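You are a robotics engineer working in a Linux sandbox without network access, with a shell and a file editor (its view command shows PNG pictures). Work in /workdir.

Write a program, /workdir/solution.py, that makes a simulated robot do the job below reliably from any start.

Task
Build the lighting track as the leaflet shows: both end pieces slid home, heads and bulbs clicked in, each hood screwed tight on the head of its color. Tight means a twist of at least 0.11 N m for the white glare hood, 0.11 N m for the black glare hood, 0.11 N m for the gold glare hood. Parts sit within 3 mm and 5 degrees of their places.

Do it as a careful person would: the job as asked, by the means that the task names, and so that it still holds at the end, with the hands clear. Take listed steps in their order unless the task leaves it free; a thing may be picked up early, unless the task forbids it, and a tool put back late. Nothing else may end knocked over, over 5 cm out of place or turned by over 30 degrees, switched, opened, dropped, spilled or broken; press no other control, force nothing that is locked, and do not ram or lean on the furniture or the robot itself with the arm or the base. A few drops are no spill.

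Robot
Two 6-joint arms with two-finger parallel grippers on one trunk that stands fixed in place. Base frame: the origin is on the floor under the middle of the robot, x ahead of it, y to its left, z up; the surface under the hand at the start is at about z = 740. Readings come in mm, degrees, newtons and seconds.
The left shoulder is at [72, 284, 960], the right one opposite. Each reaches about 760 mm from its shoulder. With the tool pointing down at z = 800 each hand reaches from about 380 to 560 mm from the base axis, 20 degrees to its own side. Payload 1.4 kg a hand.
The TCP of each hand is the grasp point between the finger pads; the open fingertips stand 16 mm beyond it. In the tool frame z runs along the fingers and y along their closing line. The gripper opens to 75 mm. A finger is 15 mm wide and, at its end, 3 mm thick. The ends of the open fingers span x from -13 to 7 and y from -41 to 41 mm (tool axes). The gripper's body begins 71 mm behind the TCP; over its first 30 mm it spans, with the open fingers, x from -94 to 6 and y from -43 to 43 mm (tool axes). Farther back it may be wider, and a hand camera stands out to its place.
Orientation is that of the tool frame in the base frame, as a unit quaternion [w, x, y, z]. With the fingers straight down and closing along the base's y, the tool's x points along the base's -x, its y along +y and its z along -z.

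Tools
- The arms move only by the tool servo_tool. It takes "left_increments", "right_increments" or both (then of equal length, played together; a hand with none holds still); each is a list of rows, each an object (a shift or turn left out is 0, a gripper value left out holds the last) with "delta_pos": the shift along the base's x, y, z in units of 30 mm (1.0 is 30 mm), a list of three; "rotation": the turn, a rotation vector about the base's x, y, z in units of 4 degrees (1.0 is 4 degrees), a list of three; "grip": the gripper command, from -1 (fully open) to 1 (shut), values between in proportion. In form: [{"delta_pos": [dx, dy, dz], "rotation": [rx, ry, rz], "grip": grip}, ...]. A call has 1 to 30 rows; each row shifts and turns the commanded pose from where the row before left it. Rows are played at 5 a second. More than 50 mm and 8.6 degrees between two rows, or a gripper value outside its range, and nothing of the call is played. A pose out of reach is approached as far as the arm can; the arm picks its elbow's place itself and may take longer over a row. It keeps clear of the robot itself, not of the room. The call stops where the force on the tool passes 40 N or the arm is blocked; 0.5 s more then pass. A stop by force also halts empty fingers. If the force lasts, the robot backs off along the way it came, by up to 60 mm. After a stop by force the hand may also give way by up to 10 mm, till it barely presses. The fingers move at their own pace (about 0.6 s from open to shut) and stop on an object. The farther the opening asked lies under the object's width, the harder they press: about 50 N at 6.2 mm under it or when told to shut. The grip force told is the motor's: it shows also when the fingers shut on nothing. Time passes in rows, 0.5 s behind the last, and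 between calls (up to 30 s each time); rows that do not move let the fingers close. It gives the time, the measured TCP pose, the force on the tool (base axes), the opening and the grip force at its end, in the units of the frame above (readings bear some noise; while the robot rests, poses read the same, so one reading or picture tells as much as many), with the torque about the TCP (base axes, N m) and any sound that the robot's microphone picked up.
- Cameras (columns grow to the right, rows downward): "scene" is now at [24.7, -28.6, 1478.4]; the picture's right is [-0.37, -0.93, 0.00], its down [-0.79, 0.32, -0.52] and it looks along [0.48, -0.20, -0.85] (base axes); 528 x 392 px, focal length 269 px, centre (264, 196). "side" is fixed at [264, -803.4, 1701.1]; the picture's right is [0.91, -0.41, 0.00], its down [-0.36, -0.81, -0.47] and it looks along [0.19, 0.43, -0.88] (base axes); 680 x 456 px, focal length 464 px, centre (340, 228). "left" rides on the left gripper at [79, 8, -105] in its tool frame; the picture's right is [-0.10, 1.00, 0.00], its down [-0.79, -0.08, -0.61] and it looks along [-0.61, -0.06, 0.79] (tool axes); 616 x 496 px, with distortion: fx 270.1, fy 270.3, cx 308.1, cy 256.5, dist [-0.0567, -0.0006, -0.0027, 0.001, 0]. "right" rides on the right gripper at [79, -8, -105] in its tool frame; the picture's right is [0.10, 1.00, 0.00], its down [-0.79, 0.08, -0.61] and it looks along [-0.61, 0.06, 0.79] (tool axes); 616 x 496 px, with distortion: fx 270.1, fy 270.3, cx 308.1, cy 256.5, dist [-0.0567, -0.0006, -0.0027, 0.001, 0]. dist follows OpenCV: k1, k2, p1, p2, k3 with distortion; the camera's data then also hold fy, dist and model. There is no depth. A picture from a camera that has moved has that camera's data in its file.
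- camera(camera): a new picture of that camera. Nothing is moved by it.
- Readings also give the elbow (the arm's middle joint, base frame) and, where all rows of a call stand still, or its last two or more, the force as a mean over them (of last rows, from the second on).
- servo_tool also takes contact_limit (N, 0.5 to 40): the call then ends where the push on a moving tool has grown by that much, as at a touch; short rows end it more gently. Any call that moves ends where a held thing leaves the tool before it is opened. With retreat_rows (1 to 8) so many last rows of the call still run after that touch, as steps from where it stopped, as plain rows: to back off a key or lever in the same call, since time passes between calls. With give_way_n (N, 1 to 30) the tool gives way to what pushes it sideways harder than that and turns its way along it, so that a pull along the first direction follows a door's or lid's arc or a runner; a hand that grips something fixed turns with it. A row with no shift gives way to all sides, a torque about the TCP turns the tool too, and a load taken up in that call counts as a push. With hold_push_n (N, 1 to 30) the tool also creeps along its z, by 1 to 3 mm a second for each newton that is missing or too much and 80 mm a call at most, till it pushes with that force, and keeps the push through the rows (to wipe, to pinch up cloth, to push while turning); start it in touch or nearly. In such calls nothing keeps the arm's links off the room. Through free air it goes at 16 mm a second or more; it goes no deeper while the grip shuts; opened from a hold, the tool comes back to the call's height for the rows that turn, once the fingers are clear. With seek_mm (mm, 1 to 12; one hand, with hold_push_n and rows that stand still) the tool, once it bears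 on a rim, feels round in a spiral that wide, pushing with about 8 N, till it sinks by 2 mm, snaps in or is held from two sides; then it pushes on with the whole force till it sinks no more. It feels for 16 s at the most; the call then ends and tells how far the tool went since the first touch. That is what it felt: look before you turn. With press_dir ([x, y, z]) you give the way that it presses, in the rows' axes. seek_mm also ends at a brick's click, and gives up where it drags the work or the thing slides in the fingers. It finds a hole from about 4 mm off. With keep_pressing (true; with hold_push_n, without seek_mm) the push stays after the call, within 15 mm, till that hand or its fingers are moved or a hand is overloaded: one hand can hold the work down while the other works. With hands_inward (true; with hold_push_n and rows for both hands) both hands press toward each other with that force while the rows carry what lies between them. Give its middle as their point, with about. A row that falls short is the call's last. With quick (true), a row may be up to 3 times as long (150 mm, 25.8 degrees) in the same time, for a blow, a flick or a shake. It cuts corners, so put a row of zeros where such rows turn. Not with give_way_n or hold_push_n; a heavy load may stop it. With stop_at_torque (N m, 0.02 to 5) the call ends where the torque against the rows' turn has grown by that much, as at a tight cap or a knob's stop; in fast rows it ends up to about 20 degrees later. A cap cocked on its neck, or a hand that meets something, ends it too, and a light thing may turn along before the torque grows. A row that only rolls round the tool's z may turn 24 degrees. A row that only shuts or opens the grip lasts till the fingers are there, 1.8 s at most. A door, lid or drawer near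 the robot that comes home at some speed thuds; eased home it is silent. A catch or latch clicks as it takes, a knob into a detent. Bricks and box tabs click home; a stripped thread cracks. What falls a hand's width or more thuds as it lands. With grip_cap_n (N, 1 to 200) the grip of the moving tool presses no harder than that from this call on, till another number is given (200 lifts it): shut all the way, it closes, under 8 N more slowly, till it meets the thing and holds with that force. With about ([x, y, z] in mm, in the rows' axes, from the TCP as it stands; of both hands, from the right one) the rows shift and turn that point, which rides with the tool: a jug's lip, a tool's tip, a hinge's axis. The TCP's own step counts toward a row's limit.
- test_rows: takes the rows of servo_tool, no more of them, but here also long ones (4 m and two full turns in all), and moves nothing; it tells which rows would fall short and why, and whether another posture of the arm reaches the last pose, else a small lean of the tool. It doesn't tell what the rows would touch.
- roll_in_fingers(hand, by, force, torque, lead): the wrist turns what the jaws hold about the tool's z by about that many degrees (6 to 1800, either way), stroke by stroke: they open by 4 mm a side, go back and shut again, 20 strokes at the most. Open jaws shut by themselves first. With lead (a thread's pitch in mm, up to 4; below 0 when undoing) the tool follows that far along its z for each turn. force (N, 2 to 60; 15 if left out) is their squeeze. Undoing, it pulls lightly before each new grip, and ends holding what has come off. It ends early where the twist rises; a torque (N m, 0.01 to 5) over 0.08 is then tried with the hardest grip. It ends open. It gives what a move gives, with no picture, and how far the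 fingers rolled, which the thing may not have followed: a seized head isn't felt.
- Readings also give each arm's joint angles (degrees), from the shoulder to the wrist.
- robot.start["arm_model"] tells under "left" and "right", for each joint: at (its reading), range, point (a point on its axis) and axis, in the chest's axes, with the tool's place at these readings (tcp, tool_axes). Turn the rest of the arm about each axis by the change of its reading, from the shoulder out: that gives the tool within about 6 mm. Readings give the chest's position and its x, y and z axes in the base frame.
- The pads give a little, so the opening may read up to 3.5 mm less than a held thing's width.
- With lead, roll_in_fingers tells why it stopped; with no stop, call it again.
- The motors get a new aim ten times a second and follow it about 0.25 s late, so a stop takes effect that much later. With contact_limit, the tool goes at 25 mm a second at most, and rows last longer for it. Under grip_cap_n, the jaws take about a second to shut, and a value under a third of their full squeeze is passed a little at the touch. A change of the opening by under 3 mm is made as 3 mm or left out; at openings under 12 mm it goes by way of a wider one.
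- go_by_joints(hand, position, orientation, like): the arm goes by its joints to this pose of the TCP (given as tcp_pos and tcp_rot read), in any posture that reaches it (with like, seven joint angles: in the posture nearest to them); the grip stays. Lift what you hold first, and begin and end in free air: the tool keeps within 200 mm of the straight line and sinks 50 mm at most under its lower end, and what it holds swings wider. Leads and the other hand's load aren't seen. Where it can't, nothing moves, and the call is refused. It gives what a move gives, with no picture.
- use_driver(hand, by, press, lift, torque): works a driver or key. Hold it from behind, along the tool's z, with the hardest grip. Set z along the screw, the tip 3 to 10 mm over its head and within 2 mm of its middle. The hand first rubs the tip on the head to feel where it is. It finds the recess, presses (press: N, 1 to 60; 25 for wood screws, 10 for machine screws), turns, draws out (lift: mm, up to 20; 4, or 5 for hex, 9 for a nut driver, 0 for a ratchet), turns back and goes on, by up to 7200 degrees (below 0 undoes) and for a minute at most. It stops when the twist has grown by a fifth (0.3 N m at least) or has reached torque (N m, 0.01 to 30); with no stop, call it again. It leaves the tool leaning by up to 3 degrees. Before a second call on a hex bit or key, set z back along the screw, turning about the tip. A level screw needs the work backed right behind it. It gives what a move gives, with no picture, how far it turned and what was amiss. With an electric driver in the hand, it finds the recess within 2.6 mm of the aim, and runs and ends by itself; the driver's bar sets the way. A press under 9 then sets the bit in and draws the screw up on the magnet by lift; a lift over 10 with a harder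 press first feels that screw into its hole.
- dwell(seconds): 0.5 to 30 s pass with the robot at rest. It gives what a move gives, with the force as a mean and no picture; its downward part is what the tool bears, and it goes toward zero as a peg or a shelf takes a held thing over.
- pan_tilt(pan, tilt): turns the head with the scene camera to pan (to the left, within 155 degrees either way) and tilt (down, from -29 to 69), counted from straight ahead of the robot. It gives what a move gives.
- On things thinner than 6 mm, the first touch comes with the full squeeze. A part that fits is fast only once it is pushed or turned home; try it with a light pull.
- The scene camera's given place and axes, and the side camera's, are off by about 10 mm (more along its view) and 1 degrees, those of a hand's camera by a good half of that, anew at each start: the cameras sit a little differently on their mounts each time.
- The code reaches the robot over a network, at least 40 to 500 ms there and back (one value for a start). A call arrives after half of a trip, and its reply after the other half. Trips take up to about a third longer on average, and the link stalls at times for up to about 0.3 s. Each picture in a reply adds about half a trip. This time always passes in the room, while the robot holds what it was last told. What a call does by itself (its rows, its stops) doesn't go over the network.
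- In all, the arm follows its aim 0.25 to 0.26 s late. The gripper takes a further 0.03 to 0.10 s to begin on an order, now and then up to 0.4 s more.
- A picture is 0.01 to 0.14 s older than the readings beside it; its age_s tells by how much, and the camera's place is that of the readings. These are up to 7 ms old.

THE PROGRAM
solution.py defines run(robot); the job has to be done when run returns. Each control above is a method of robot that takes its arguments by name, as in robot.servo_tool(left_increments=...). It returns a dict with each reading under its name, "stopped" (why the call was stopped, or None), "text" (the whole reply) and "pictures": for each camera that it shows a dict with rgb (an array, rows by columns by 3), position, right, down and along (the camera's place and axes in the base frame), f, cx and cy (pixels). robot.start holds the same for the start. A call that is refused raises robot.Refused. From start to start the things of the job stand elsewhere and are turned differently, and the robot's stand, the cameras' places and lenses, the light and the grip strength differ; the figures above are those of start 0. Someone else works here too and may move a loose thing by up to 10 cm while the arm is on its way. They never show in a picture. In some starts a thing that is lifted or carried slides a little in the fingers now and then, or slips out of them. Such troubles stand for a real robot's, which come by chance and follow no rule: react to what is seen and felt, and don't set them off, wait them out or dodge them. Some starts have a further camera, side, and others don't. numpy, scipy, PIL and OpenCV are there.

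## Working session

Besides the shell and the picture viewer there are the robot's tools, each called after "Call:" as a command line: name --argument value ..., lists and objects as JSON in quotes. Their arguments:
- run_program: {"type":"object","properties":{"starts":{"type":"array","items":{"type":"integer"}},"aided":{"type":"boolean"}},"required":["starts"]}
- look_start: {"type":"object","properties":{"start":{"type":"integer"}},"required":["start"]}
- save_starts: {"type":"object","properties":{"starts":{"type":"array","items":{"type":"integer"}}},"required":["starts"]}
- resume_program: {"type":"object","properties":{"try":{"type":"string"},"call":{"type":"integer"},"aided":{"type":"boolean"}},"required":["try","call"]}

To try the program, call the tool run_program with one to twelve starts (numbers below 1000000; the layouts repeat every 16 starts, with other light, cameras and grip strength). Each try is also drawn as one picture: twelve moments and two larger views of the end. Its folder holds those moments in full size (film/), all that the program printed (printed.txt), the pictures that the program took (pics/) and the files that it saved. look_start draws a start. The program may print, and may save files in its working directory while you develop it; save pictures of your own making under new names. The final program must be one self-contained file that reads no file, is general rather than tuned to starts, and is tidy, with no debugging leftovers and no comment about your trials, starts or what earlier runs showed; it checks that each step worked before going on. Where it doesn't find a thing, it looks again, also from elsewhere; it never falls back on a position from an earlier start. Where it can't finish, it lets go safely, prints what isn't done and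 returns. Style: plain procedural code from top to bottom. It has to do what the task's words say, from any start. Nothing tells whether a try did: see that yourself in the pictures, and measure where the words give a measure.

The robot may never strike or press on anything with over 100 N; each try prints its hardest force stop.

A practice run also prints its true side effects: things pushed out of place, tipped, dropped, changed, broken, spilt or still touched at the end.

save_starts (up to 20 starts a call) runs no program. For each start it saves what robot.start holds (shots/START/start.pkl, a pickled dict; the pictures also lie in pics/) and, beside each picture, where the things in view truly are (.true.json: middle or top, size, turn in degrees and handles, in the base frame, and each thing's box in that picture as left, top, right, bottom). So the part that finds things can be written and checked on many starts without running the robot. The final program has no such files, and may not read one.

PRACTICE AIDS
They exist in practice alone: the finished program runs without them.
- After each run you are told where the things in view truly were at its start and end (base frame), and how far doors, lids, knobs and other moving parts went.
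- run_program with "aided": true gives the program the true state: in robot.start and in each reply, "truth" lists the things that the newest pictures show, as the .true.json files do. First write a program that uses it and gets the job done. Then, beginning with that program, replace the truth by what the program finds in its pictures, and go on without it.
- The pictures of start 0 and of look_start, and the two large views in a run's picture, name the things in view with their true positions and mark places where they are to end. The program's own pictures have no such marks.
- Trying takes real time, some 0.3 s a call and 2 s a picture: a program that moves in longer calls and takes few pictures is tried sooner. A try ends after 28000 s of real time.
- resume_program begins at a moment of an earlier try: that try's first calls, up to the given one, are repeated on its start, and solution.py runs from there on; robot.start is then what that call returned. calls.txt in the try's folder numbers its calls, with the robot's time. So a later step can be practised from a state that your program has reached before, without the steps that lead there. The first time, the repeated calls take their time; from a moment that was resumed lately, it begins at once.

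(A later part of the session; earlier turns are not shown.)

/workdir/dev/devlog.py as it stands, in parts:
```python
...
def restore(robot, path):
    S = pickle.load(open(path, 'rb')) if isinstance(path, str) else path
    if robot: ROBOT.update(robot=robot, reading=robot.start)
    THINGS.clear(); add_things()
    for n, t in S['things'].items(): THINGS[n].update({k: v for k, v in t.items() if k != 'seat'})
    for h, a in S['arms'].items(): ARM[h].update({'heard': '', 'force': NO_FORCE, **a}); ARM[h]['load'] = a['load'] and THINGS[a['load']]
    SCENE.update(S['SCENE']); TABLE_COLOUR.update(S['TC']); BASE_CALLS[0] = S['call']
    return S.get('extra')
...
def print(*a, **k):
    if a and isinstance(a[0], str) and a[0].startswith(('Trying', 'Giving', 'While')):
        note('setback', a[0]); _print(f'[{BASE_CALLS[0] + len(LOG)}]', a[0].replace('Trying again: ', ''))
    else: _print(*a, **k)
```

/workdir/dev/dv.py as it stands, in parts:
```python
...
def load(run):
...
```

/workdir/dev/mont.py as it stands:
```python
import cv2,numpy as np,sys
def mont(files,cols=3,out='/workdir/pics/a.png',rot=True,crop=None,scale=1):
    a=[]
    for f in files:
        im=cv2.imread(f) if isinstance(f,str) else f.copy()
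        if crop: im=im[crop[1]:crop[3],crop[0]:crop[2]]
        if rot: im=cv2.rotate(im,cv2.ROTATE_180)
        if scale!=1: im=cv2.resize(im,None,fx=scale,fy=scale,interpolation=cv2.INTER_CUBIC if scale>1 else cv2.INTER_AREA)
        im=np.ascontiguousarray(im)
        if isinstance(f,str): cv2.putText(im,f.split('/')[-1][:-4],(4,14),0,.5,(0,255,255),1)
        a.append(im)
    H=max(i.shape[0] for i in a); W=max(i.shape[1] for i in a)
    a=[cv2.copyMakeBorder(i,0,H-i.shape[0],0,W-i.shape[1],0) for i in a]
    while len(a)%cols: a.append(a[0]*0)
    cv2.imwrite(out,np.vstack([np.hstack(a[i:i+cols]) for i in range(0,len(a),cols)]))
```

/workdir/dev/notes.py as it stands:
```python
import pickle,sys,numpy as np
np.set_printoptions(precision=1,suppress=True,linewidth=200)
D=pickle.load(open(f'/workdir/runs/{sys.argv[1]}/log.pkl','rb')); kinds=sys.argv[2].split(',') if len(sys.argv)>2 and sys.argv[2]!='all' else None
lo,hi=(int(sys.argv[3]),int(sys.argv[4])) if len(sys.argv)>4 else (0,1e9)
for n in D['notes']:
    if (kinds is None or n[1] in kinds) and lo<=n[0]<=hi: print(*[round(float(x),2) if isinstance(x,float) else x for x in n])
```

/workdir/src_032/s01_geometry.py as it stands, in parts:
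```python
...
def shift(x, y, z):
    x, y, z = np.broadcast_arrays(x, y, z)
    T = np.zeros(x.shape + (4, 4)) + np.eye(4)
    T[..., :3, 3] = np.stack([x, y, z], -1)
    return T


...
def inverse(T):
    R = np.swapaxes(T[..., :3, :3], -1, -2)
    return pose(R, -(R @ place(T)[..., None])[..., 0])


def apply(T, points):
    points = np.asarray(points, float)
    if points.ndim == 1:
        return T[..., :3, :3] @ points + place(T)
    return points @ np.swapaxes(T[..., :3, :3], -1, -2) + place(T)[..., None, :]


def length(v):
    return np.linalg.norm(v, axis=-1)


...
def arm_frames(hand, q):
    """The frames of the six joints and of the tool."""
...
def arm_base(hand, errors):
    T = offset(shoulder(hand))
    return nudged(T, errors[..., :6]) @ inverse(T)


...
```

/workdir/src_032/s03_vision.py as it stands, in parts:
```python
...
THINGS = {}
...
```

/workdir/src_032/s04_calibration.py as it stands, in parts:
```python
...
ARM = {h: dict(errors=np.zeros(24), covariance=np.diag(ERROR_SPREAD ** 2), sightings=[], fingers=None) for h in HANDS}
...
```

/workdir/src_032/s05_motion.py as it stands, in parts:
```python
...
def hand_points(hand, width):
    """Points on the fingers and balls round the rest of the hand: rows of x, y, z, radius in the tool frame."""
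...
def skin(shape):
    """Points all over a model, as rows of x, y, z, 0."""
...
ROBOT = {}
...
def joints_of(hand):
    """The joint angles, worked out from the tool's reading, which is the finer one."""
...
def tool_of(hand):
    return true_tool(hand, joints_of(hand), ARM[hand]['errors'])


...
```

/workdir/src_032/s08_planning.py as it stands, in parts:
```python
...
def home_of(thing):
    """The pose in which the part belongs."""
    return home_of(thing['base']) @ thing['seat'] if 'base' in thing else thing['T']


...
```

Call:
run_program --starts '[56,53,57,48,49,50,51,52,54,55,58,59]' --aided true

```text
start 56: the program did not end by itself; ended at 137 s after 51 calls; force stops 0; side effects: tk head2 is still touched; picture: runs/032_start56/film.png
truly, at the start (base frame, mm): power feed middle [387.0, 462.0, 753.0], turned 83.0 degrees; end cap middle [745.0, -94.0, 753.0], turned -12.0 degrees; white track head middle [469.0, 198.0, 766.0], turned 40.0 degrees; black track head middle [465.0, 335.0, 766.0], turned -24.0 degrees; gold track head middle [546.0, 287.0, 777.0], turned 89.0 degrees; spot bulb middle [513.0, -185.0, 765.0], turned 167.0 degrees; spot bulb middle [507.0, 63.0, 765.0], turned -32.0 degrees; spot bulb middle [776.0, -358.0, 765.0], turned -143.0 degrees; white glare hood middle [457.0, -340.0, 763.0], turned 117.0 degrees; black glare hood middle [700.0, 57.0, 763.0], turned 5.0 degrees; gold glare hood middle [515.0, -478.0, 763.0], turned -146.0 degrees
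truly, at the end (base frame, mm): power feed middle [387.0, 462.0, 753.0], turned 83.0 degrees; end cap middle [745.0, -94.0, 753.0], turned -12.0 degrees; white track head middle [469.0, 198.0, 766.0], turned 40.0 degrees; black track head middle [465.0, 335.0, 766.0], turned -24.0 degrees; gold track head middle [358.0, 77.0, 820.0], turned 1.0 degrees; spot bulb middle [513.0, -185.0, 765.0], turned 167.0 degrees; spot bulb middle [507.0, 63.0, 765.0], turned -32.0 degrees; spot bulb middle [776.0, -358.0, 765.0], turned -143.0 degrees; white glare hood middle [457.0, -340.0, 763.0], turned 117.0 degrees; black glare hood middle [700.0, 57.0, 763.0], turned 5.0 degrees; gold glare hood middle [515.0, -478.0, 763.0], turned -146.0 degrees; bulb block middle [658.0, -115.0, 751.0], turned -90.0 degrees; head block middle [661.0, 290.0, 751.0], turned -90.0 degrees

start 53: the program ran to its end; ended at 1709 s after 761 calls; force stops 0; side effects: none; picture: runs/032_start53/film.png
truly, at the start (base frame, mm): power feed middle [364.0, 546.0, 753.0], turned 119.0 degrees; end cap middle [362.0, -202.0, 753.0], turned -61.0 degrees; white track head middle [334.0, 260.0, 768.0], turned 98.0 degrees; black track head middle [385.0, 404.0, 778.0], turned 180.0 degrees; gold track head middle [641.0, 473.0, 766.0], turned -6.0 degrees; spot bulb middle [517.0, 228.0, 765.0], turned 152.0 degrees; spot bulb middle [612.0, 195.0, 765.0], turned -147.0 degrees; spot bulb middle [292.0, -285.0, 765.0], turned 59.0 degrees; white glare hood middle [490.0, -291.0, 763.0], turned 36.0 degrees; black glare hood middle [625.0, -159.0, 763.0], turned 124.0 degrees; gold glare hood middle [267.0, 120.0, 763.0], turned -51.0 degrees
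truly, at the end (base frame, mm): power feed middle [410.0, 380.0, 765.0], turned -89.0 degrees; end cap middle [411.0, -23.0, 765.0], turned -89.0 degrees; white track head middle [411.0, 280.0, 806.0], turned 89.0 degrees; black track head middle [411.0, 170.0, 806.0], turned 89.0 degrees; gold track head middle [411.0, 60.0, 806.0], turned 89.0 degrees; spot bulb middle [411.0, 280.0, 844.0], turned -160.0 degrees; spot bulb middle [411.0, 170.0, 844.0], turned -117.0 degrees; spot bulb middle [412.0, 60.0, 844.0], turned 14.0 degrees; white glare hood middle [411.0, 280.0, 865.0], turned -160.0 degrees; black glare hood middle [411.0, 170.0, 865.0], turned -131.0 degrees; gold glare hood middle [412.0, 60.0, 865.0], turned 70.0 degrees
[212] the gold head cannot be taken as planned.
[275] the bulb 1 is not where it was.
The lighting track is built.
real 2896 s, cpu 147 s, 105 views

start 57: the program ran to its end; ended at 1739 s after 773 calls; force stops 0; side effects: none; picture: runs/032_start57/film.png
truly, at the start (base frame, mm): power feed middle [499.0, 796.0, 753.0], turned -18.0 degrees; end cap middle [510.0, 41.0, 753.0], turned -141.0 degrees; white track head middle [525.0, 424.0, 766.0], turned -112.0 degrees; black track head middle [613.0, 592.0, 766.0], turned -36.0 degrees; gold track head middle [310.0, 738.0, 766.0], turned -86.0 degrees; spot bulb middle [300.0, 515.0, 765.0], turned 57.0 degrees; spot bulb middle [256.0, 268.0, 765.0], turned -22.0 degrees; spot bulb middle [594.0, 331.0, 765.0], turned -109.0 degrees; white glare hood middle [606.0, 184.0, 763.0], turned -58.0 degrees; black glare hood middle [238.0, 166.0, 763.0], turned -36.0 degrees; gold glare hood middle [534.0, -130.0, 763.0], turned 76.0 degrees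; bulb block middle [508.0, 235.0, 751.0], turned -90.0 degrees; head block middle [522.0, 607.0, 751.0], turned -87.0 degrees
truly, at the end (base frame, mm): power feed middle [411.0, 580.0, 765.0], turned -90.0 degrees; end cap middle [411.0, 177.0, 765.0], turned -90.0 degrees; white track head middle [411.0, 480.0, 806.0], turned 89.0 degrees; black track head middle [411.0, 370.0, 806.0], turned 89.0 degrees; gold track head middle [411.0, 260.0, 806.0], turned 89.0 degrees; spot bulb middle [411.0, 480.0, 844.0], turned -66.0 degrees; spot bulb middle [411.0, 260.0, 844.0], turned -113.0 degrees; spot bulb middle [412.0, 370.0, 844.0], turned -95.0 degrees; white glare hood middle [412.0, 480.0, 865.0], turned 27.0 degrees; black glare hood middle [412.0, 370.0, 865.0], turned -22.0 degrees; gold glare hood middle [411.0, 260.0, 865.0], turned -180.0 degrees
The lighting track is built.
real 2897 s, cpu 150 s, 107 views

start 48: the program ran to its end; ended at 2130 s after 1017 calls; force stops 0; side effects: none; picture: runs/032_start48/film.png
truly, at the start (base frame, mm): power feed middle [280.0, -79.0, 753.0], turned 136.0 degrees; end cap middle [605.0, -658.0, 753.0], turned 122.0 degrees; white track head middle [379.0, -250.0, 766.0], turned -128.0 degrees; black track head middle [663.0, -86.0, 766.0], turned -49.0 degrees; gold track head middle [554.0, 172.0, 769.0], turned 137.0 degrees; spot bulb middle [569.0, -255.0, 765.0], turned 7.0 degrees; spot bulb middle [699.0, -238.0, 765.0], turned 111.0 degrees; spot bulb middle [324.0, -575.0, 765.0], turned 64.0 degrees; white glare hood middle [511.0, -670.0, 763.0], turned -12.0 degrees; black glare hood middle [666.0, -425.0, 763.0], turned -151.0 degrees; gold glare hood middle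 [284.0, -682.0, 763.0], turned -23.0 degrees; head block middle [554.0, -10.0, 751.0], turned -93.0 degrees
truly, at the end (base frame, mm): power feed middle [460.0, -70.0, 765.0], turned -90.0 degrees; end cap middle [461.0, -473.0, 765.0], turned -90.0 degrees; white track head middle [461.0, -170.0, 806.0], turned 89.0 degrees; black track head middle [461.0, -280.0, 806.0], turned 89.0 degrees; gold track head middle [461.0, -390.0, 806.0], turned 89.0 degrees; spot bulb middle [461.0, -280.0, 844.0], turned -52.0 degrees; spot bulb middle [461.0, -170.0, 844.0], turned 110.0 degrees; spot bulb middle [461.0, -390.0, 844.0], turned 153.0 degrees; white glare hood middle [461.0, -170.0, 865.0], turned 47.0 degrees; black glare hood middle [461.0, -281.0, 865.0], turned -78.0 degrees; gold glare hood middle [462.0, -390.0, 865.0], turned 0.0 degrees
[283] the black head is not fast in its place.
[844] the gold hood does not come down to its thread.
[990] the gold hood is not fast in its place.
The lighting track is built.
real 3614 s, cpu 169 s, 146 views

start 49: the program ran to its end; ended at 2402 s after 961 calls; force stops 0; side effects: none; picture: runs/032_start49/film.png
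truly, at the start (base frame, mm): power feed middle [322.0, -56.0, 753.0], turned -88.0 degrees; end cap middle [418.0, -24.0, 753.0], turned 97.0 degrees; white track head middle [408.0, 287.0, 766.0], turned -125.0 degrees; black track head middle [660.0, 369.0, 769.0], turned 97.0 degrees; gold track head middle [555.0, 242.0, 766.0], turned 166.0 degrees; spot bulb middle [726.0, -80.0, 765.0], turned -12.0 degrees; spot bulb middle [662.0, -202.0, 765.0], turned -144.0 degrees; spot bulb middle [611.0, -23.0, 765.0], turned 30.0 degrees; white glare hood middle [562.0, -448.0, 763.0], turned 1.0 degrees; black glare hood middle [596.0, -563.0, 763.0], turned -160.0 degrees; gold glare hood middle [440.0, -460.0, 763.0], turned -157.0 degrees; bulb block middle [608.0, -215.0, 751.0], turned -90.0 degrees; head block middle [671.0, 196.0, 751.0], turned -76.0 degrees
truly, at the end (base frame, mm): power feed middle [511.0, 130.0, 765.0], turned -90.0 degrees; end cap middle [511.0, -273.0, 765.0], turned -90.0 degrees; white track head middle [511.0, 30.0, 806.0], turned 89.0 degrees; black track head middle [511.0, -80.0, 806.0], turned 89.0 degrees; gold track head middle [511.0, -190.0, 806.0], turned 89.0 degrees; spot bulb middle [510.0, -80.0, 844.0], turned 2.0 degrees; spot bulb middle [512.0, -190.0, 844.0], turned -26.0 degrees; spot bulb middle [510.0, 30.0, 844.0], turned 74.0 degrees; white glare hood middle [510.0, 31.0, 865.0], turned 150.0 degrees; black glare hood middle [510.0, -80.0, 865.0], turned -57.0 degrees; gold glare hood middle [512.0, -190.0, 865.0], turned -97.0 degrees
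[462] the fingers do not get to the bulb 3.
The lighting track is built.
real 3796 s, cpu 146 s, 115 views

start 50: the program ran to its end; ended at 2006 s after 906 calls; force stops 0; side effects: none; picture: runs/032_start50/film.png
truly, at the start (base frame, mm): power feed middle [372.0, 340.0, 753.0], turned 170.0 degrees; end cap middle [367.0, -222.0, 753.0], turned -163.0 degrees; white track head middle [382.0, 169.0, 768.0], turned 85.0 degrees; black track head middle [523.0, 0.0, 768.0], turned 1.0 degrees; gold track head middle [600.0, 290.0, 776.0], turned 61.0 degrees; spot bulb middle [687.0, -246.0, 759.0], turned -99.0 degrees; spot bulb middle [590.0, -529.0, 765.0], turned -11.0 degrees; spot bulb middle [291.0, -215.0, 765.0], turned 10.0 degrees; white glare hood middle [664.0, -380.0, 763.0], turned -88.0 degrees; black glare hood middle [539.0, -429.0, 763.0], turned -97.0 degrees; gold glare hood middle [329.0, -574.0, 763.0], turned -130.0 degrees; head block middle [561.0, 190.0, 751.0], turned -90.0 degrees
truly, at the end (base frame, mm): power feed middle [461.0, 130.0, 765.0], turned -90.0 degrees; end cap middle [462.0, -274.0, 765.0], turned -89.0 degrees; white track head middle [461.0, 30.0, 806.0], turned 89.0 degrees; black track head middle [461.0, -80.0, 806.0], turned -91.0 degrees; gold track head middle [461.0, -190.0, 806.0], turned 89.0 degrees; spot bulb middle [460.0, -80.0, 844.0], turned -145.0 degrees; spot bulb middle [460.0, -190.0, 844.0], turned -45.0 degrees; spot bulb middle [460.0, 30.0, 844.0], turned -55.0 degrees; white glare hood middle [460.0, 30.0, 865.0], turned -15.0 degrees; black glare hood middle [460.0, -80.0, 865.0], turned -112.0 degrees; gold glare hood middle [460.0, -190.0, 865.0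], turned 47.0 degrees
[203] the black head slipped out of the fingers.
[216] the black head slipped out of the fingers.
The lighting track is built.
real 3234 s, cpu 162 s, 118 views

start 51: the program ran to its end; ended at 1770 s after 799 calls; force stops 0; side effects: none; picture: runs/032_start51/film.png
truly, at the start (base frame, mm): power feed middle [254.0, 302.0, 753.0], turned 58.0 degrees; end cap middle [286.0, 26.0, 753.0], turned 87.0 degrees; white track head middle [297.0, 178.0, 766.0], turned 166.0 degrees; black track head middle [613.0, 266.0, 766.0], turned -64.0 degrees; gold track head middle [587.0, 369.0, 766.0], turned -33.0 degrees; spot bulb middle [451.0, -222.0, 765.0], turned -29.0 degrees; spot bulb middle [626.0, -115.0, 765.0], turned -33.0 degrees; spot bulb middle [582.0, 115.0, 765.0], turned -58.0 degrees; white glare hood middle [466.0, -326.0, 763.0], turned -136.0 degrees; black glare hood middle [288.0, -210.0, 763.0], turned 10.0 degrees; gold glare hood middle [307.0, -399.0, 763.0], turned -38.0 degrees; bulb block middle [508.0, -65.0, 751.0], turned -90.0 degrees; head block middle [503.0, 317.0, 751.0], turned -85.0 degrees
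truly, at the end (base frame, mm): power feed middle [412.0, 280.0, 765.0], turned -90.0 degrees; end cap middle [411.0, -123.0, 765.0], turned -90.0 degrees; white track head middle [412.0, 181.0, 806.0], turned 89.0 degrees; black track head middle [411.0, 70.0, 806.0], turned 89.0 degrees; gold track head middle [411.0, -40.0, 806.0], turned 89.0 degrees; spot bulb middle [411.0, -40.0, 844.0], turned -106.0 degrees; spot bulb middle [412.0, 70.0, 844.0], turned -119.0 degrees; spot bulb middle [413.0, 181.0, 844.0], turned -104.0 degrees; white glare hood middle [413.0, 181.0, 865.0], turned 13.0 degrees; black glare hood middle [412.0, 70.0, 865.0], turned 100.0 degrees; gold glare hood middle [411.0, -40.0, 865.0], turned -25.0 degrees
[292] the bulb 2 is not where it was.
The lighting track is built.
real 2880 s, cpu 136 s, 103 views

start 52: the program did not end by itself; ended at 94 s after 38 calls; force stops 0; side effects: none; picture: runs/032_start52/film.png
truly, at the start (base frame, mm): power feed middle [225.0, 49.0, 753.0], turned 122.0 degrees; end cap middle [241.0, -472.0, 753.0], turned -120.0 degrees; white track head middle [475.0, 325.0, 766.0], turned 100.0 degrees; black track head middle [403.0, 218.0, 766.0], turned 44.0 degrees; gold track head middle [487.0, -39.0, 769.0], turned 15.0 degrees; spot bulb middle [622.0, 49.0, 765.0], turned -131.0 degrees; spot bulb middle [315.0, -225.0, 765.0], turned 151.0 degrees; spot bulb middle [409.0, -507.0, 765.0], turned 38.0 degrees; white glare hood middle [610.0, -488.0, 763.0], turned 139.0 degrees; black glare hood middle [501.0, -537.0, 763.0], turned -104.0 degrees; gold glare hood middle [498.0, -450.0, 763.0], turned -10.0 degrees; bulb block middle [508.0, -265.0, 751.0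], turned -90.0 degrees; head block middle [511.0, 140.0, 751.0], turned -90.0 degrees
truly, at the end (base frame, mm): power feed middle [225.0, 49.0, 753.0], turned 122.0 degrees; end cap middle [241.0, -472.0, 753.0], turned -120.0 degrees; white track head middle [475.0, 325.0, 766.0], turned 100.0 degrees; black track head middle [403.0, 218.0, 766.0], turned 44.0 degrees; gold track head middle [487.0, -39.0, 769.0], turned 15.0 degrees; spot bulb middle [622.0, 49.0, 765.0], turned -131.0 degrees; spot bulb middle [315.0, -225.0, 765.0], turned 151.0 degrees; spot bulb middle [409.0, -507.0, 765.0], turned 38.0 degrees; white glare hood middle [610.0, -488.0, 763.0], turned 139.0 degrees; black glare hood middle [501.0, -537.0, 763.0], turned -104.0 degrees; gold glare hood middle [498.0, -450.0, 763.0], turned -10.0 degrees; bulb block middle [508.0, -265.0, 751.0], turned -90.0 degrees; head block middle [511.0, 140.0, 751.0], turned -90.0 degrees; leaflet middle [789.0, -177.0, 873.0], turned -85.0 degrees

start 54: the program ran to its end; ended at 1743 s after 772 calls; force stops 0; side effects: none; picture: runs/032_start54/film.png
truly, at the start (base frame, mm): power feed middle [373.0, 376.0, 753.0], turned 123.0 degrees; end cap middle [271.0, -23.0, 753.0], turned 153.0 degrees; white track head middle [636.0, -50.0, 766.0], turned 11.0 degrees; black track head middle [384.0, 261.0, 766.0], turned 7.0 degrees; gold track head middle [409.0, 459.0, 766.0], turned 115.0 degrees; spot bulb middle [640.0, -320.0, 765.0], turned 12.0 degrees; spot bulb middle [621.0, -225.0, 759.0], turned -93.0 degrees; spot bulb middle [440.0, -554.0, 765.0], turned 130.0 degrees; white glare hood middle [587.0, -511.0, 763.0], turned 169.0 degrees; black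 glare hood middle [306.0, -291.0, 763.0], turned 40.0 degrees; gold glare hood middle [405.0, -367.0, 763.0], turned -25.0 degrees; head block middle [561.0, 240.0, 751.0], turned -90.0 degrees; bulb block middle [558.0, -165.0, 751.0], turned -90.0 degrees
truly, at the end (base frame, mm): power feed middle [461.0, 180.0, 765.0], turned -90.0 degrees; end cap middle [462.0, -223.0, 765.0], turned -90.0 degrees; white track head middle [461.0, 80.0, 806.0], turned 89.0 degrees; black track head middle [461.0, -30.0, 806.0], turned 89.0 degrees; gold track head middle [461.0, -139.0, 806.0], turned 89.0 degrees; spot bulb middle [462.0, -30.0, 844.0], turned 10.0 degrees; spot bulb middle [461.0, 80.0, 844.0], turned -103.0 degrees; spot bulb middle [461.0, -139.0, 844.0], turned 155.0 degrees; white glare hood middle [461.0, 80.0, 865.0], turned -136.0 degrees; black glare hood middle [462.0, -31.0, 866.0], turned 42.0 degrees; gold glare hood middle [461.0, -139.0, 865.0], turned 40.0 degrees
[124] the end cap is not fast in its place.
The lighting track is built.
real 2966 s, cpu 145 s, 97 views

start 55: the program ran to its end; ended at 2568 s after 1246 calls; force stops 0; side effects: none; picture: runs/032_start55/film.png
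truly, at the start (base frame, mm): power feed middle [286.0, 363.0, 753.0], turned -108.0 degrees; end cap middle [245.0, -81.0, 753.0], turned 90.0 degrees; white track head middle [534.0, 306.0, 772.0], turned 49.0 degrees; black track head middle [475.0, 451.0, 780.0], turned 158.0 degrees; gold track head middle [509.0, 658.0, 769.0], turned 173.0 degrees; spot bulb middle [553.0, -74.0, 765.0], turned 106.0 degrees; spot bulb middle [367.0, 287.0, 765.0], turned -61.0 degrees; spot bulb middle [304.0, 117.0, 765.0], turned -80.0 degrees; white glare hood middle [646.0, -75.0, 763.0], turned 69.0 degrees; black glare hood middle [634.0, -278.0, 763.0], turned -85.0 degrees; gold glare hood middle [545.0, -202.0, 763.0], turned 120.0 degrees; bulb block middle [558.0, 85.0, 751.0], turned -90.0 degrees; head block middle [561.0, 490.0, 751.0], turned -90.0 degrees
truly, at the end (base frame, mm): power feed middle [461.0, 430.0, 765.0], turned -90.0 degrees; end cap middle [461.0, 27.0, 765.0], turned -90.0 degrees; white track head middle [461.0, 330.0, 806.0], turned 89.0 degrees; black track head middle [519.0, 220.0, 773.0], turned 91.0 degrees; gold track head middle [464.0, 110.0, 807.0], turned 90.0 degrees; spot bulb middle [467.0, 110.0, 845.0], turned 59.0 degrees; spot bulb middle [461.0, 330.0, 844.0], turned 101.0 degrees; spot bulb middle [557.0, 220.0, 769.0], turned 160.0 degrees; white glare hood middle [462.0, 330.0, 865.0], turned 142.0 degrees; black glare hood middle [321.0, 237.0, 763.0], turned -95.0 degrees; gold glare hood middle [545.0, -202.0, 763.0], turned 120.0 degrees
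[608] the black hood cannot be taken as planned.
[765] the black hood does not go in.
[781] the hand has met something.
[791] the hand has met something.
[800] the hand has met something.
[809] the hand has met something.
[962] the black hood does not go in.
[1133] the black hood does not go in.
[1149] the hand has met something.
[1158] the hand has met something.
[1193] the black hood is not where it was.
[1244] the black hood is not where it was.
[1244] Giving up: the black hood could not be fitted.
Not done: black hood, gold hood.
real 4619 s, cpu 278 s, 193 views

start 58: the program ran to its end; ended at 1662 s after 782 calls; force stops 0; side effects: none; picture: runs/032_start58/film.png
truly, at the start (base frame, mm): power feed middle [220.0, 436.0, 753.0], turned 8.0 degrees; end cap middle [356.0, -64.0, 753.0], turned -49.0 degrees; white track head middle [330.0, 218.0, 766.0], turned -150.0 degrees; black track head middle [595.0, 501.0, 766.0], turned -21.0 degrees; gold track head middle [353.0, 705.0, 766.0], turned -137.0 degrees; spot bulb middle [597.0, 220.0, 765.0], turned -138.0 degrees; spot bulb middle [502.0, 358.0, 765.0], turned -91.0 degrees; spot bulb middle [213.0, 185.0, 765.0], turned -154.0 degrees; white glare hood middle [532.0, -187.0, 763.0], turned 55.0 degrees; black glare hood middle [607.0, -69.0, 763.0], turned 66.0 degrees; gold glare hood middle [342.0, -214.0, 763.0], turned 120.0 degrees; bulb block middle [540.0, 206.0, 751.0], turned -87.0 degrees; head block middle [511.0, 540.0, 751.0], turned -90.0 degrees
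truly, at the end (base frame, mm): power feed middle [411.0, 480.0, 765.0], turned -90.0 degrees; end cap middle [411.0, 77.0, 765.0], turned -90.0 degrees; white track head middle [411.0, 380.0, 806.0], turned 89.0 degrees; black track head middle [411.0, 270.0, 806.0], turned 89.0 degrees; gold track head middle [411.0, 160.0, 806.0], turned 89.0 degrees; spot bulb middle [412.0, 270.0, 844.0], turned 70.0 degrees; spot bulb middle [412.0, 380.0, 844.0], turned -2.0 degrees; spot bulb middle [411.0, 160.0, 844.0], turned 123.0 degrees; white glare hood middle [412.0, 380.0, 865.0], turned 157.0 degrees; black glare hood middle [412.0, 270.0, 865.0], turned 153.0 degrees; gold glare hood middle [411.0, 160.0, 865.0], turned -166.0 degrees; head block middle [510.0, 540.0, 751.0], turned -90.0 degrees
The lighting track is built.
real 2779 s, cpu 121 s, 93 views

start 59: the program ran to its end; ended at 1925 s after 847 calls; force stops 0; side effects: none; picture: runs/032_start59/film.png
truly, at the start (base frame, mm): power feed middle [343.0, 453.0, 753.0], turned 21.0 degrees; end cap middle [334.0, 12.0, 753.0], turned 113.0 degrees; white track head middle [697.0, 156.0, 766.0], turned -151.0 degrees; black track head middle [422.0, 212.0, 766.0], turned -65.0 degrees; gold track head middle [496.0, 419.0, 766.0], turned -36.0 degrees; spot bulb middle [590.0, 91.0, 765.0], turned 170.0 degrees; spot bulb middle [388.0, -231.0, 765.0], turned 13.0 degrees; spot bulb middle [730.0, -225.0, 765.0], turned 12.0 degrees; white glare hood middle [561.0, -279.0, 763.0], turned 55.0 degrees; black glare hood middle [706.0, -83.0, 763.0], turned 124.0 degrees; gold glare hood middle [466.0, -403.0, 763.0], turned -89.0 degrees; head block middle [624.0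, 281.0, 751.0], turned -94.0 degrees; bulb block middle [608.0, -65.0, 751.0], turned -90.0 degrees
truly, at the end (base frame, mm): power feed middle [511.0, 280.0, 765.0], turned -90.0 degrees; end cap middle [512.0, -123.0, 765.0], turned -90.0 degrees; white track head middle [511.0, 180.0, 806.0], turned 89.0 degrees; black track head middle [512.0, 70.0, 806.0], turned 89.0 degrees; gold track head middle [511.0, -39.0, 806.0], turned 89.0 degrees; spot bulb middle [511.0, 180.0, 844.0], turned 170.0 degrees; spot bulb middle [511.0, -39.0, 844.0], turned -47.0 degrees; spot bulb middle [513.0, 70.0, 844.0], turned 41.0 degrees; white glare hood middle [511.0, 180.0, 865.0], turned -80.0 degrees; black glare hood middle [513.0, 70.0, 865.0], turned 179.0 degrees; gold glare hood middle [511.0, -39.0, 865.0], turned 75.0 degrees
The lighting track is built.
real 3259 s, cpu 147 s, 112 views
```

```bash
cd /workdir; for s in 56 52; do echo == $s; ls -la runs/032_start$s; cat runs/032_start$s/fault.txt; echo --; cat runs/032_start$s/printed.txt; echo --; tail -5 runs/032_start$s/calls.txt | cut -c1-200; done; echo; ls -la runs/028_start24; tail -3 runs/028_start24/calls.txt | cut -c1-200; head -12 runs/032_start53/fault.txt; tail -2 runs/032_start53/fault.txt
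```

```text
== 56
total 2144
drwxr-xr-x  4 agent agent    4096 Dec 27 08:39 .
drwxr-xr-x 95 agent agent    4096 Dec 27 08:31 ..
-rw-r--r--  1 agent agent     986 Jan  1  1970 calls.txt
-rw-r--r--  1 agent agent  765573 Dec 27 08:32 ck_survey.pkl
-rw-r--r--  1 agent agent     176 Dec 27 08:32 fault.txt
drwxr-xr-x  2 agent agent    4096 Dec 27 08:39 film
-rw-r--r--  1 agent agent 1280800 Jan  1  1970 film.png
drwxr-xr-x  2 agent agent    4096 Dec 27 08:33 pics
-rw-r--r--  1 agent agent       0 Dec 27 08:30 printed.txt
-rw-r--r--  1 agent agent  120340 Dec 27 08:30 solution.py
36 ('stage', 'find_things', 14) cpu 12 mem 337
36 ('stage', 'found', 0) cpu 26 mem 458
37 ('ck', 'survey', 103.8) cpu 26 mem 458
37 ('leg', 'gold head', 'left') cpu 28 mem 460
--
--
47 126.4 s servo_tool
48 127.9 s servo_tool
49 130.5 s servo_tool
50 130.6 s camera
51 137.4 s servo_tool
== 52
total 1420
drwxr-xr-x  4 agent agent    4096 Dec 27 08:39 .
drwxr-xr-x 95 agent agent    4096 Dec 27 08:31 ..
-rw-r--r--  1 agent agent     713 Jan  1  1970 calls.txt
-rw-r--r--  1 agent agent      47 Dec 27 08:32 fault.txt
drwxr-xr-x  2 agent agent    4096 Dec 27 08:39 film
-rw-r--r--  1 agent agent 1303648 Jan  1  1970 film.png
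drwxr-xr-x  2 agent agent    4096 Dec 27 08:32 pics
-rw-r--r--  1 agent agent       0 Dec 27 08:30 printed.txt
-rw-r--r--  1 agent agent  120340 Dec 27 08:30 solution.py
38 ('stage', 'find_things', 14) cpu 14 mem 339
--
--
34 86.1 s camera
35 89.3 s servo_tool
36 89.4 s camera
37 93.7 s servo_tool
38 93.9 s camera

total 1420
drwxr-xr-x  4 agent agent    4096 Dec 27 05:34 .
drwxr-xr-x 95 agent agent    4096 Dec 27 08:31 ..
-rw-r--r--  1 agent agent     738 Jan  1  1970 calls.txt
drwxr-xr-x  2 agent agent    4096 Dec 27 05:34 film
-rw-r--r--  1 agent agent 1317394 Jan  1  1970 film.png
drwxr-xr-x  2 agent agent    4096 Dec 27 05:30 pics
-rw-r--r--  1 agent agent       0 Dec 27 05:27 printed.txt
-rw-r--r--  1 agent agent  113332 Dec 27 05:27 solution.py
37 106.6 s camera
38 110.3 s servo_tool
39 110.7 s camera
36 ('stage', 'find_things', 14) cpu 31 mem 339
36 ('stage', 'found', 0) cpu 52 mem 408
37 ('ck', 'survey', 120.1) cpu 52 mem 408
37 ('leg', 'black head', 'left') cpu 54 mem 408
55 ('leg', 'power feed', 'left') cpu 62 mem 408
73 ('ck', 'powerfeed_lined', 209.1) cpu 64 mem 408
93 ('ck', 'powerfeed_done', 247.9) cpu 64 mem 408
93 ('leg', 'end cap', 'right') cpu 66 mem 408
109 ('ck', 'endcap_lined', 284.0) cpu 68 mem 408
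131 ('ck', 'endcap_done', 325.1) cpu 68 mem 408
131 ('leg', 'white head', 'left') cpu 72 mem 408
148 ('ck', 'whitehead_lined', 373.7) cpu 76 mem 408
666 ('ck', 'goldhood_lined', 1504.8) cpu 145 mem 408
759 ('ck', 'goldhood_done', 1700.3) cpu 146 mem 408
```

```bash
cd /workdir; OMP_NUM_THREADS=1 python dev/notes.py 032_start55 leg,setback,reach,inspect,seat,tap,hold,ck,press 380 830 | cut -c1-150
```

```text
384 tap [-3.1 -3.   7.2]
385 press 3 [-0.9 -2.1  2.  -0.6  0.5 -0.1] 
386 press 3 [ 0.9 -0.   0.7 -0.2 -0.2  0.2] 
387 press 6 [ 0.9 -0.5  0.2 -0.1 -0.3 -0. ] 
388 press 9 [ 0.8 -0.5  0.1  0.1 -0.3 -0.1] 
389 press 12 [ 2.5 -0.6  0.3  0.1 -0.1 -0.1] snap
393 seat 0.74 139.0 [ 0.3  0.3 -0.1  0.1  0.3  0. ]
393 ck bulb1_done 865.7
393 leg bulb 2 left 0.03 False 67 0.0
396 inspect bulb 2 0.84 0.95 [-0.6 -0.4  0.4 -0.  -0.   0. ]
398 inspect bulb 2 0.88 0.96 [-0.3  0.6 -0.1  0.2  0.1  0. ]
399 reach [-1.1  0.6 -0.1  0.3  0.3  0. ]
402 hold 0.75
404 hold 0.87
407 hold 0.88
407 ck bulb2_lined 896.3
417 tap [-2.3  2.9  6.2]
418 press 3 [-3.1  0.3  0.2  0.2  0.1  0.1] 
419 press 3 [-1.6  1.1 -0.1  0.2  0.1  0.3] 
420 press 6 [-0.7  0.4 -0.1 -0.2  0.3  0.4] 
421 press 9 [-0.1  0.5 -0.5 -0.4  0.2  0.3] 
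422 press 12 [-1.4 -1.2 -1.3 -0.4  0.1  0.2] snap
426 seat 0.84 139.0 [-0.2 -1.1  0.3 -0.4 -0.5 -0. ]
426 ck bulb2_done 930.4
426 leg bulb 3 right 1.09 False 67 30.0
430 inspect bulb 3 0.8 0.95 [ 1.5  0.7 -0.4  0.   0.  -0. ]
432 inspect bulb 3 0.79 0.95 [-0.9  1.9 -1.5  0.2  0.6  0. ]
437 reach [-0.1  1.3  0.8  0.1  0.2  0.1]
440 hold 0.72
442 hold 0.68
445 hold 0.69
445 ck bulb3_lined 972.5
457 tap [-1.4 -1.8  4.4]
458 press 3 [-1.1 -1.5 -1.5  0.1  0.1 -0. ] 
459 press 3 [-1.9 -0.4 -0.9 -0.   0.1 -0. ] 
460 press 6 [-0.1 -0.2 -1.3 -0.1  0.1 -0.1] 
461 press 9 [-1.7 -0.8 -2.   0.1  0.1  0. ] 
462 press 12 [-1.6 -1.3 -2.9 -0.1  0.2 -0.1] 
463 press 15 [-0.4 -1.2 -2.7 -0.1  0.4  0.1] 
464 press 18 [-2.   0.8 -4.1 -0.   0.4  0.2] snap
468 seat 0.89 158.0 [-0.3 -0.4 -0.8  0.3 -0.2 -0. ]
468 ck bulb3_done 1014.0
468 leg white hood left 2.93 False 75.0 50.0
473 inspect white hood 0.94 0.98 [-0.1  0.4  0.2  0.   0.  -0. ]
475 inspect white hood 0.91 0.95 [ 0.4  0.2 -0.2  0.1  0.1 -0. ]
477 reach [ 0.2 -0.4  0.5 -0.2 -0.1  0. ]
480 hold 0.91
482 hold 0.81
488 hold 0.84
491 hold 0.86
491 ck whitehood_lined 1067.3
505 tap [-4.2 -0.1 17.8]
506 press 3 [-3.3 -0.4 12.  -0.5  0.8 -0.3] 
507 press 3 [-1.2 -1.   5.4 -0.2  0.5 -0.3] 
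508 press 3 [-0.3  1.1  2.7  0.4  0.1  0. ] 
509 press 3 [ 0.5  2.2  2.3  1.1 -0.4 -0. ] 
510 press 6 [ 0.8  2.   2.   1.4 -0.4  0. ] 
513 leg white hood left 0.0 False 75.0 0.0
516 inspect white hood 0.92 0.62 [ 1.5 -0.3 -0.5  0.4  0.7  0. ]
518 inspect white hood 0.93 0.64 [ 0.6 -1.8  0.2  0.3  0.  -0. ]
519 reach [ 0.4  0.3 -0.7 -0.1  0.4  0.1]
521 hold 0.83
522 press 3 [1.  1.1 4.6 0.8 0.3 0.4] 
523 press 6 [-1.7 -0.2  2.9  0.1 -0.1  0.3] 
604 seat 0.77 155.0 [-0.  -0.5 -0.2 -0.3  0.7  0. ]
604 ck whitehood_done 1293.2
604 leg black hood right 13.39 True 75.0 48.88
608 inspect black hood 0.79 0.95 [-0.1  2.6 -2.3 -5.  -2.4  2.5]
608 setback Trying again: the black hood cannot be taken as planned.
611 leg black hood right 12.38 True 75.0 34.3
614 inspect black hood 0.52 0.89 [-0.8  1.2  0.9 -0.1 -0.4  0. ]
616 inspect black hood 0.5 0.93 [ 0.2  2.3 -0.6 -0.2  0.1  0. ]
633 reach [-0.3 -0.5  0.3  0.1  0.3 -0.1]
636 hold 0.5
644 inspect black hood 0.52 0.84 [-0.8  3.5  0.1 -0.   0.  -0. ]
647 leg black hood left 2.24 False 75.0 30.0
651 inspect black hood 0.94 0.93 [-4.4 -3.1 -0.4  0.  -0.   0.3]
653 inspect black hood 0.95 0.94 [-1.1 -0.6 -0.5  1.  -0.6 -0.3]
654 reach [-0.6 -0.3 -0.4  0.1  0.6  0.5]
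657 hold 0.95
660 hold 1.0
665 hold 1.0
665 ck blackhood_lined 1481.2
673 tap [ 1.7  1.1 27.2]
675 hold 0.98
687 tap [ 1.9  3.  26.6]
689 hold 1.0
695 tap [ 1.5  3.  26.9]
697 hold 1.0
711 tap [ 1.9 -0.8 27.3]
713 hold 0.96
721 tap [ 1.   0.2 26.7]
723 hold 0.96
735 tap [ 3.2  3.6 27.1]
737 hold 0.94
747 tap [ 1.   1.9 26.4]
749 hold 0.94
763 tap [-0.5  3.5 25. ]
765 hold 0.93
765 setback Trying again: the black hood does not go in.
775 inspect black hood 0.98 0.96 [ 0.5 -2.4  0.4 -0.  -0.  -0.5]
775 leg black hood left 2.32 False 75.0 33.23
778 inspect black hood 0.98 0.96 [-0.6 -0.6  0.2 -0.  -0.  -0.3]
780 inspect black hood 0.97 0.96 [-5.6  3.6 -2.7 -0.  -0.  -0.1]
781 setback Trying again: the hand has met something.
784 leg black hood left 2.8 False 75.0 28.89
787 inspect black hood 0.92 0.95 [ 6.4 -4.   3.5 -0.  -0.7  0.5]
789 inspect black hood 0.92 0.95 [-1.  -1.1 -0.3  0.   0.4 -0.4]
791 setback Trying again: the hand has met something.
794 leg black hood left 5.31 False 75.0 32.88
797 inspect black hood 0.97 0.96 [ 0.5  1.3  0.1 -0.  -0.8 -0.3]
799 inspect black hood 0.98 0.96 [-4.1  3.1 -2.7  0.   1.1  0.2]
800 setback Trying again: the hand has met something.
803 leg black hood left 5.73 False 75.0 28.78
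806 inspect black hood 0.95 0.95 [ 4.6 -3.3  2.7 -0.  -0.7  0.5]
808 inspect black hood 0.92 0.95 [-1.5 -1.3 -0.2  0.   0.7 -0.5]
809 setback Trying again: the hand has met something.
812 leg black hood right 7.17 False 75.0 38.16
817 inspect black hood 0.89 0.95 [ 1.1  2.2 -0.8 -0.  -0.1  0. ]
819 inspect black hood 0.9 0.95 [-0.2  0.1  0.   0.   0.3  0.2]
822 reach [-0.7  0.3  0.1  0.5  0.5  0.1]
825 hold 0.91
828 hold 0.9
```

```bash
cd /workdir; cat dev/t47.py; OMP_NUM_THREADS=1 python - <<'E'
import pickle,numpy as np
L=pickle.load(open('/workdir/runs/032_start55/log.pkl','rb'))
last={}
for i,(n,a,r) in enumerate(L['log']):
    if r.get('heard') and i>380: print(i+1,'heard',r['heard'])
    for t in r.get('truth') or []:
        if t['name'] in('black track head','gold track head','white track head','black glare hood') and i>380:
            c=np.array(t['centre']); 
            if t['name'] not in last or np.abs(c-last[t['name']]).max()>(1.2 if 'head' in t['name'] else 30):
                print(i+1,t['name'],c,t.get('yaw'),t.get('tilt')); last[t['name']]=c
E
```

```text
# end-piece entries: notes + truth
import pickle,sys,numpy as np
np.set_printoptions(precision=1,suppress=True,linewidth=200)
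run,lo,hi,name=sys.argv[1],int(sys.argv[2]),int(sys.argv[3]),sys.argv[4]
D=pickle.load(open(f'/workdir/runs/{run}/log.pkl','rb')); N={}
for n in D['notes']: N.setdefault(n[0],[]).append(n[1:])
for i,(n,kw,r) in enumerate(D['log']):
    c=i+1
    if not lo<=c<=hi: continue
    t=[f"{[int(x) for x in u['centre']]} y{u['yaw']:.0f} t{u['tilt']}" for u in r.get('truth') or [] if name in u['name']]
    h='left' if 'left_increments' in kw else 'right'
    print(c,n[:3],*t,np.round(r[h+'_contact_force']).astype(int) if n=='servo_tool' else '',r.get('heard') or '',r.get('stopped') or '',*[' '.join(str(round(float(x),2) if isinstance(x,float) else x) for x in m) for m in N.get(c,[])])
382 white track head [460. 330. 806.] 90.0 2
382 black track head [460. 220. 806.] 90.0 1
382 gold track head [460. 111. 806.] 90.0 1
382 black glare hood [ 634. -278.  763.] -85.0 0
389 heard snap
390 white track head [462. 330. 806.] 90.0 1
422 heard snap
464 heard snap
505 white track head [460. 330. 806.] 90.0 1
509 white track head [462. 330. 806.] 91.0 1
528 white track head [460. 330. 806.] 91.0 1
562 white track head [462. 330. 806.] 89.0 2
635 black glare hood [ 624. -290.  816.] -85.0 1
637 black glare hood [351. -37. 828.] 92.0 81
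638 black glare hood [285. -45. 820.] 153.0 92
640 black glare hood [297. -22. 777.] 155.0 93
656 black glare hood [302.  -3. 819.] 151.0 90
658 black glare hood [462. 216. 924.] -159.0 179
672 black glare hood [461. 220. 892.] -159.0 180
767 black glare hood [448. 198. 931.] -166.0 179
769 black glare hood [283. 193. 824.] 91.0 90
771 black glare hood [271. 195. 772.] 90.0 90
779 gold track head [463. 111. 806.] 90.0 3
781 gold track head [467. 110. 807.] 90.0 8
784 gold track head [465. 110. 808.] 90.0 5
790 black track head [465. 218. 808.] 90.0 7
791 black track head [467. 216. 810.] 89.0 9
800 gold track head [467. 110. 808.] 90.0 9
803 gold track head [463. 110. 807.] 90.0 3
809 black track head [470. 216. 811.] 89.0 14
812 black track head [467. 217. 812.] 90.0 9
824 black glare hood [281. 162. 807.] 91.0 91
826 black glare hood [458. 218. 918.] 172.0 177
966 black glare hood [306.  64. 879.] 31.0 89
967 black glare hood [305.  61. 825.] 31.0 89
969 black glare hood [301.  71. 775.] 30.0 89
983 black glare hood [295.  57. 817.] 31.0 90
985 black glare hood [459. 217. 945.] 157.0 179
988 black glare hood [463. 220. 901.] 158.0 180
1070 black track head [466. 215. 811.] 89.0 9
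1084 black track head [464. 215. 810.] 90.0 8
1086 black track head [466. 216. 810.] 89.0 9
1092 black track head [465. 214. 811.] 89.0 9
1098 black track head [465. 216. 810.] 89.0 8
1116 black track head [463. 215. 809.] 90.0 7
1119 black track head [464. 217. 810.] 89.0 6
1122 black track head [464. 215. 810.] 90.0 7
1130 black track head [463. 217. 810.] 90.0 6
1132 black track head [462. 215. 809.] 90.0 7
1134 black track head [463. 217. 809.] 90.0 5
1137 black glare hood [279. 192. 823.] 91.0 84
1139 black glare hood [270. 194. 774.] 92.0 91
1147 gold track head [465. 110. 807.] 90.0 6
1156 black track head [469. 214. 812.] 88.0 14
1158 black track head [473. 212. 814.] 87.0 20
1165 black track head [512. 220. 781.] 91.0 105
1172 black glare hood [284. 206. 817.] 92.0 91
1174 black glare hood [460. 218. 920.] 175.0 178
1186 black glare hood [455. 213. 879.] 175.0 177
1189 black track head [514. 220. 780.] 92.0 105
1189 black glare hood [370. 228. 770.] -48.0 91
1190 black glare hood [340. 267. 769.] -51.0 90
1209 black glare hood [338. 265. 823.] -51.0 90
1211 black glare hood [261. 615. 824.] -120.0 92
1213 black glare hood [262. 616. 773.] -120.0 92
1228 black glare hood [458. 221. 913.] -120.0 177
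1238 black glare hood [451. 219. 876.] -120.0 178
1240 black track head [519. 220. 773.] 91.0 97
1240 black glare hood [322. 236. 766.] -98.0 4
```

View /workdir/runs/032_start55/film.png

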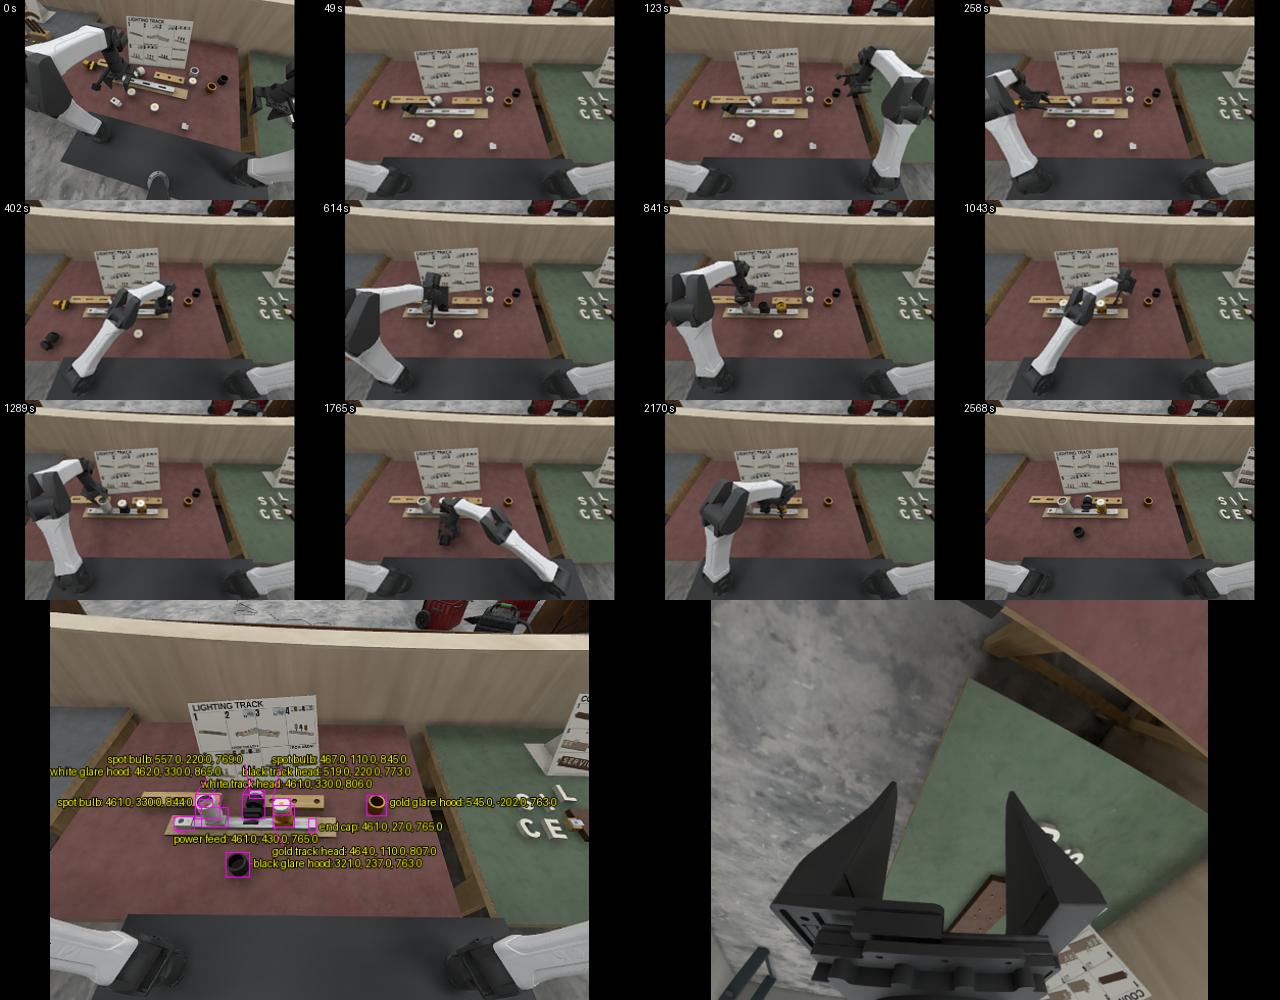

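```bash
cd /workdir; cat dev/show.py; OMP_NUM_THREADS=1 python - <<'E'
import sys; sys.path.insert(0,'dev')
exec(open('dev/lib.py').read()); exec(open('dev/devlog.py').read())
S=pickle.load(open('runs/032_start55/ck_survey.pkl','rb'))
for n in ('white hood','black hood','gold hood'): print(n, S['things'][n]['T'][:3,2], S['things'][n]['T'][:3,3])
D=pickle.load(open('runs/032_start55/log.pkl','rb')); restore(None,D['state'])
tops={'gold':np.array([461,110,806.]),'black':np.array([461,220,806.])}
for c,name in ((779,'gold'),(781,'gold'),(790,'black'),(791,'black'),(800,'gold'),(809,'black'),(1147,'gold'),(1156,'black'),(1158,'black')):
    r=D['log'][c-1][2]; ROBOT['reading']=r; h='left' if 'left_increments' in D['log'][c-1][1] else 'right'
    q=joints_of(h); T=tool_of(h); fr=arm_base(h,ARM[h]['errors'])@np.array(arm_frames(h,q))
    head=THINGS[name+' head']; H=home_of(head); pts=np.vstack([apply(H,skin(head['model'])[:,:3]),apply(H@shift(0,0,39),skin(THINGS['bulb 1']['model'])[:,:3])])
    hp=hand_points(h,75); d=length(apply(T,hp[:,:3])[:,None]-pts)-hp[:,3:]; i,j=np.unravel_index(d.argmin(),d.shape)
    print(c,h,'q',q,'gap',d.min().round(1),'ball',hp[i],'pt in tool',apply(inverse(T),pts[j]),'F',np.round(r[h+'_contact_force']))
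    for k in (2,3,4):
        loc=apply(inverse(fr[k]),pts); print('    frame',k,loc[length(loc-(np.array([200,0,50]) if k==2 else 0)).argmin()],end='')
    print()
import glob
for s in range(16):
    for f in glob.glob(f'shots/{s}/pics/*scene.true.json'):
        J=json.load(open(f)); J=J if isinstance(J,list) else J.get('things',J)
        print(s,[t.get('tilt') for t in J if 'hood' in t['name']],end=' ')
E
```

```text
exec(open('/workdir/dev/lib.py').read())
D=load_run(sys.argv[1]); V=D['views']; sel=eval('V['+sys.argv[2]+']') if ':' in sys.argv[2] else [v for v in V if v['call'] in eval('['+sys.argv[2]+']')]
show(sel,int(sys.argv[3]) if len(sys.argv)>3 else 4,float(sys.argv[4]) if len(sys.argv)>4 else .72,overlay=len(sys.argv)<6)Traceback (most recent call last):
  File "<stdin>", line 4, in <module>
  File "<string>", line 64, in print
  File "<string>", line 64, in print
  File "<string>", line 64, in print
  [Previous line repeated 996 more times]
RecursionError: maximum recursion depth exceeded
```

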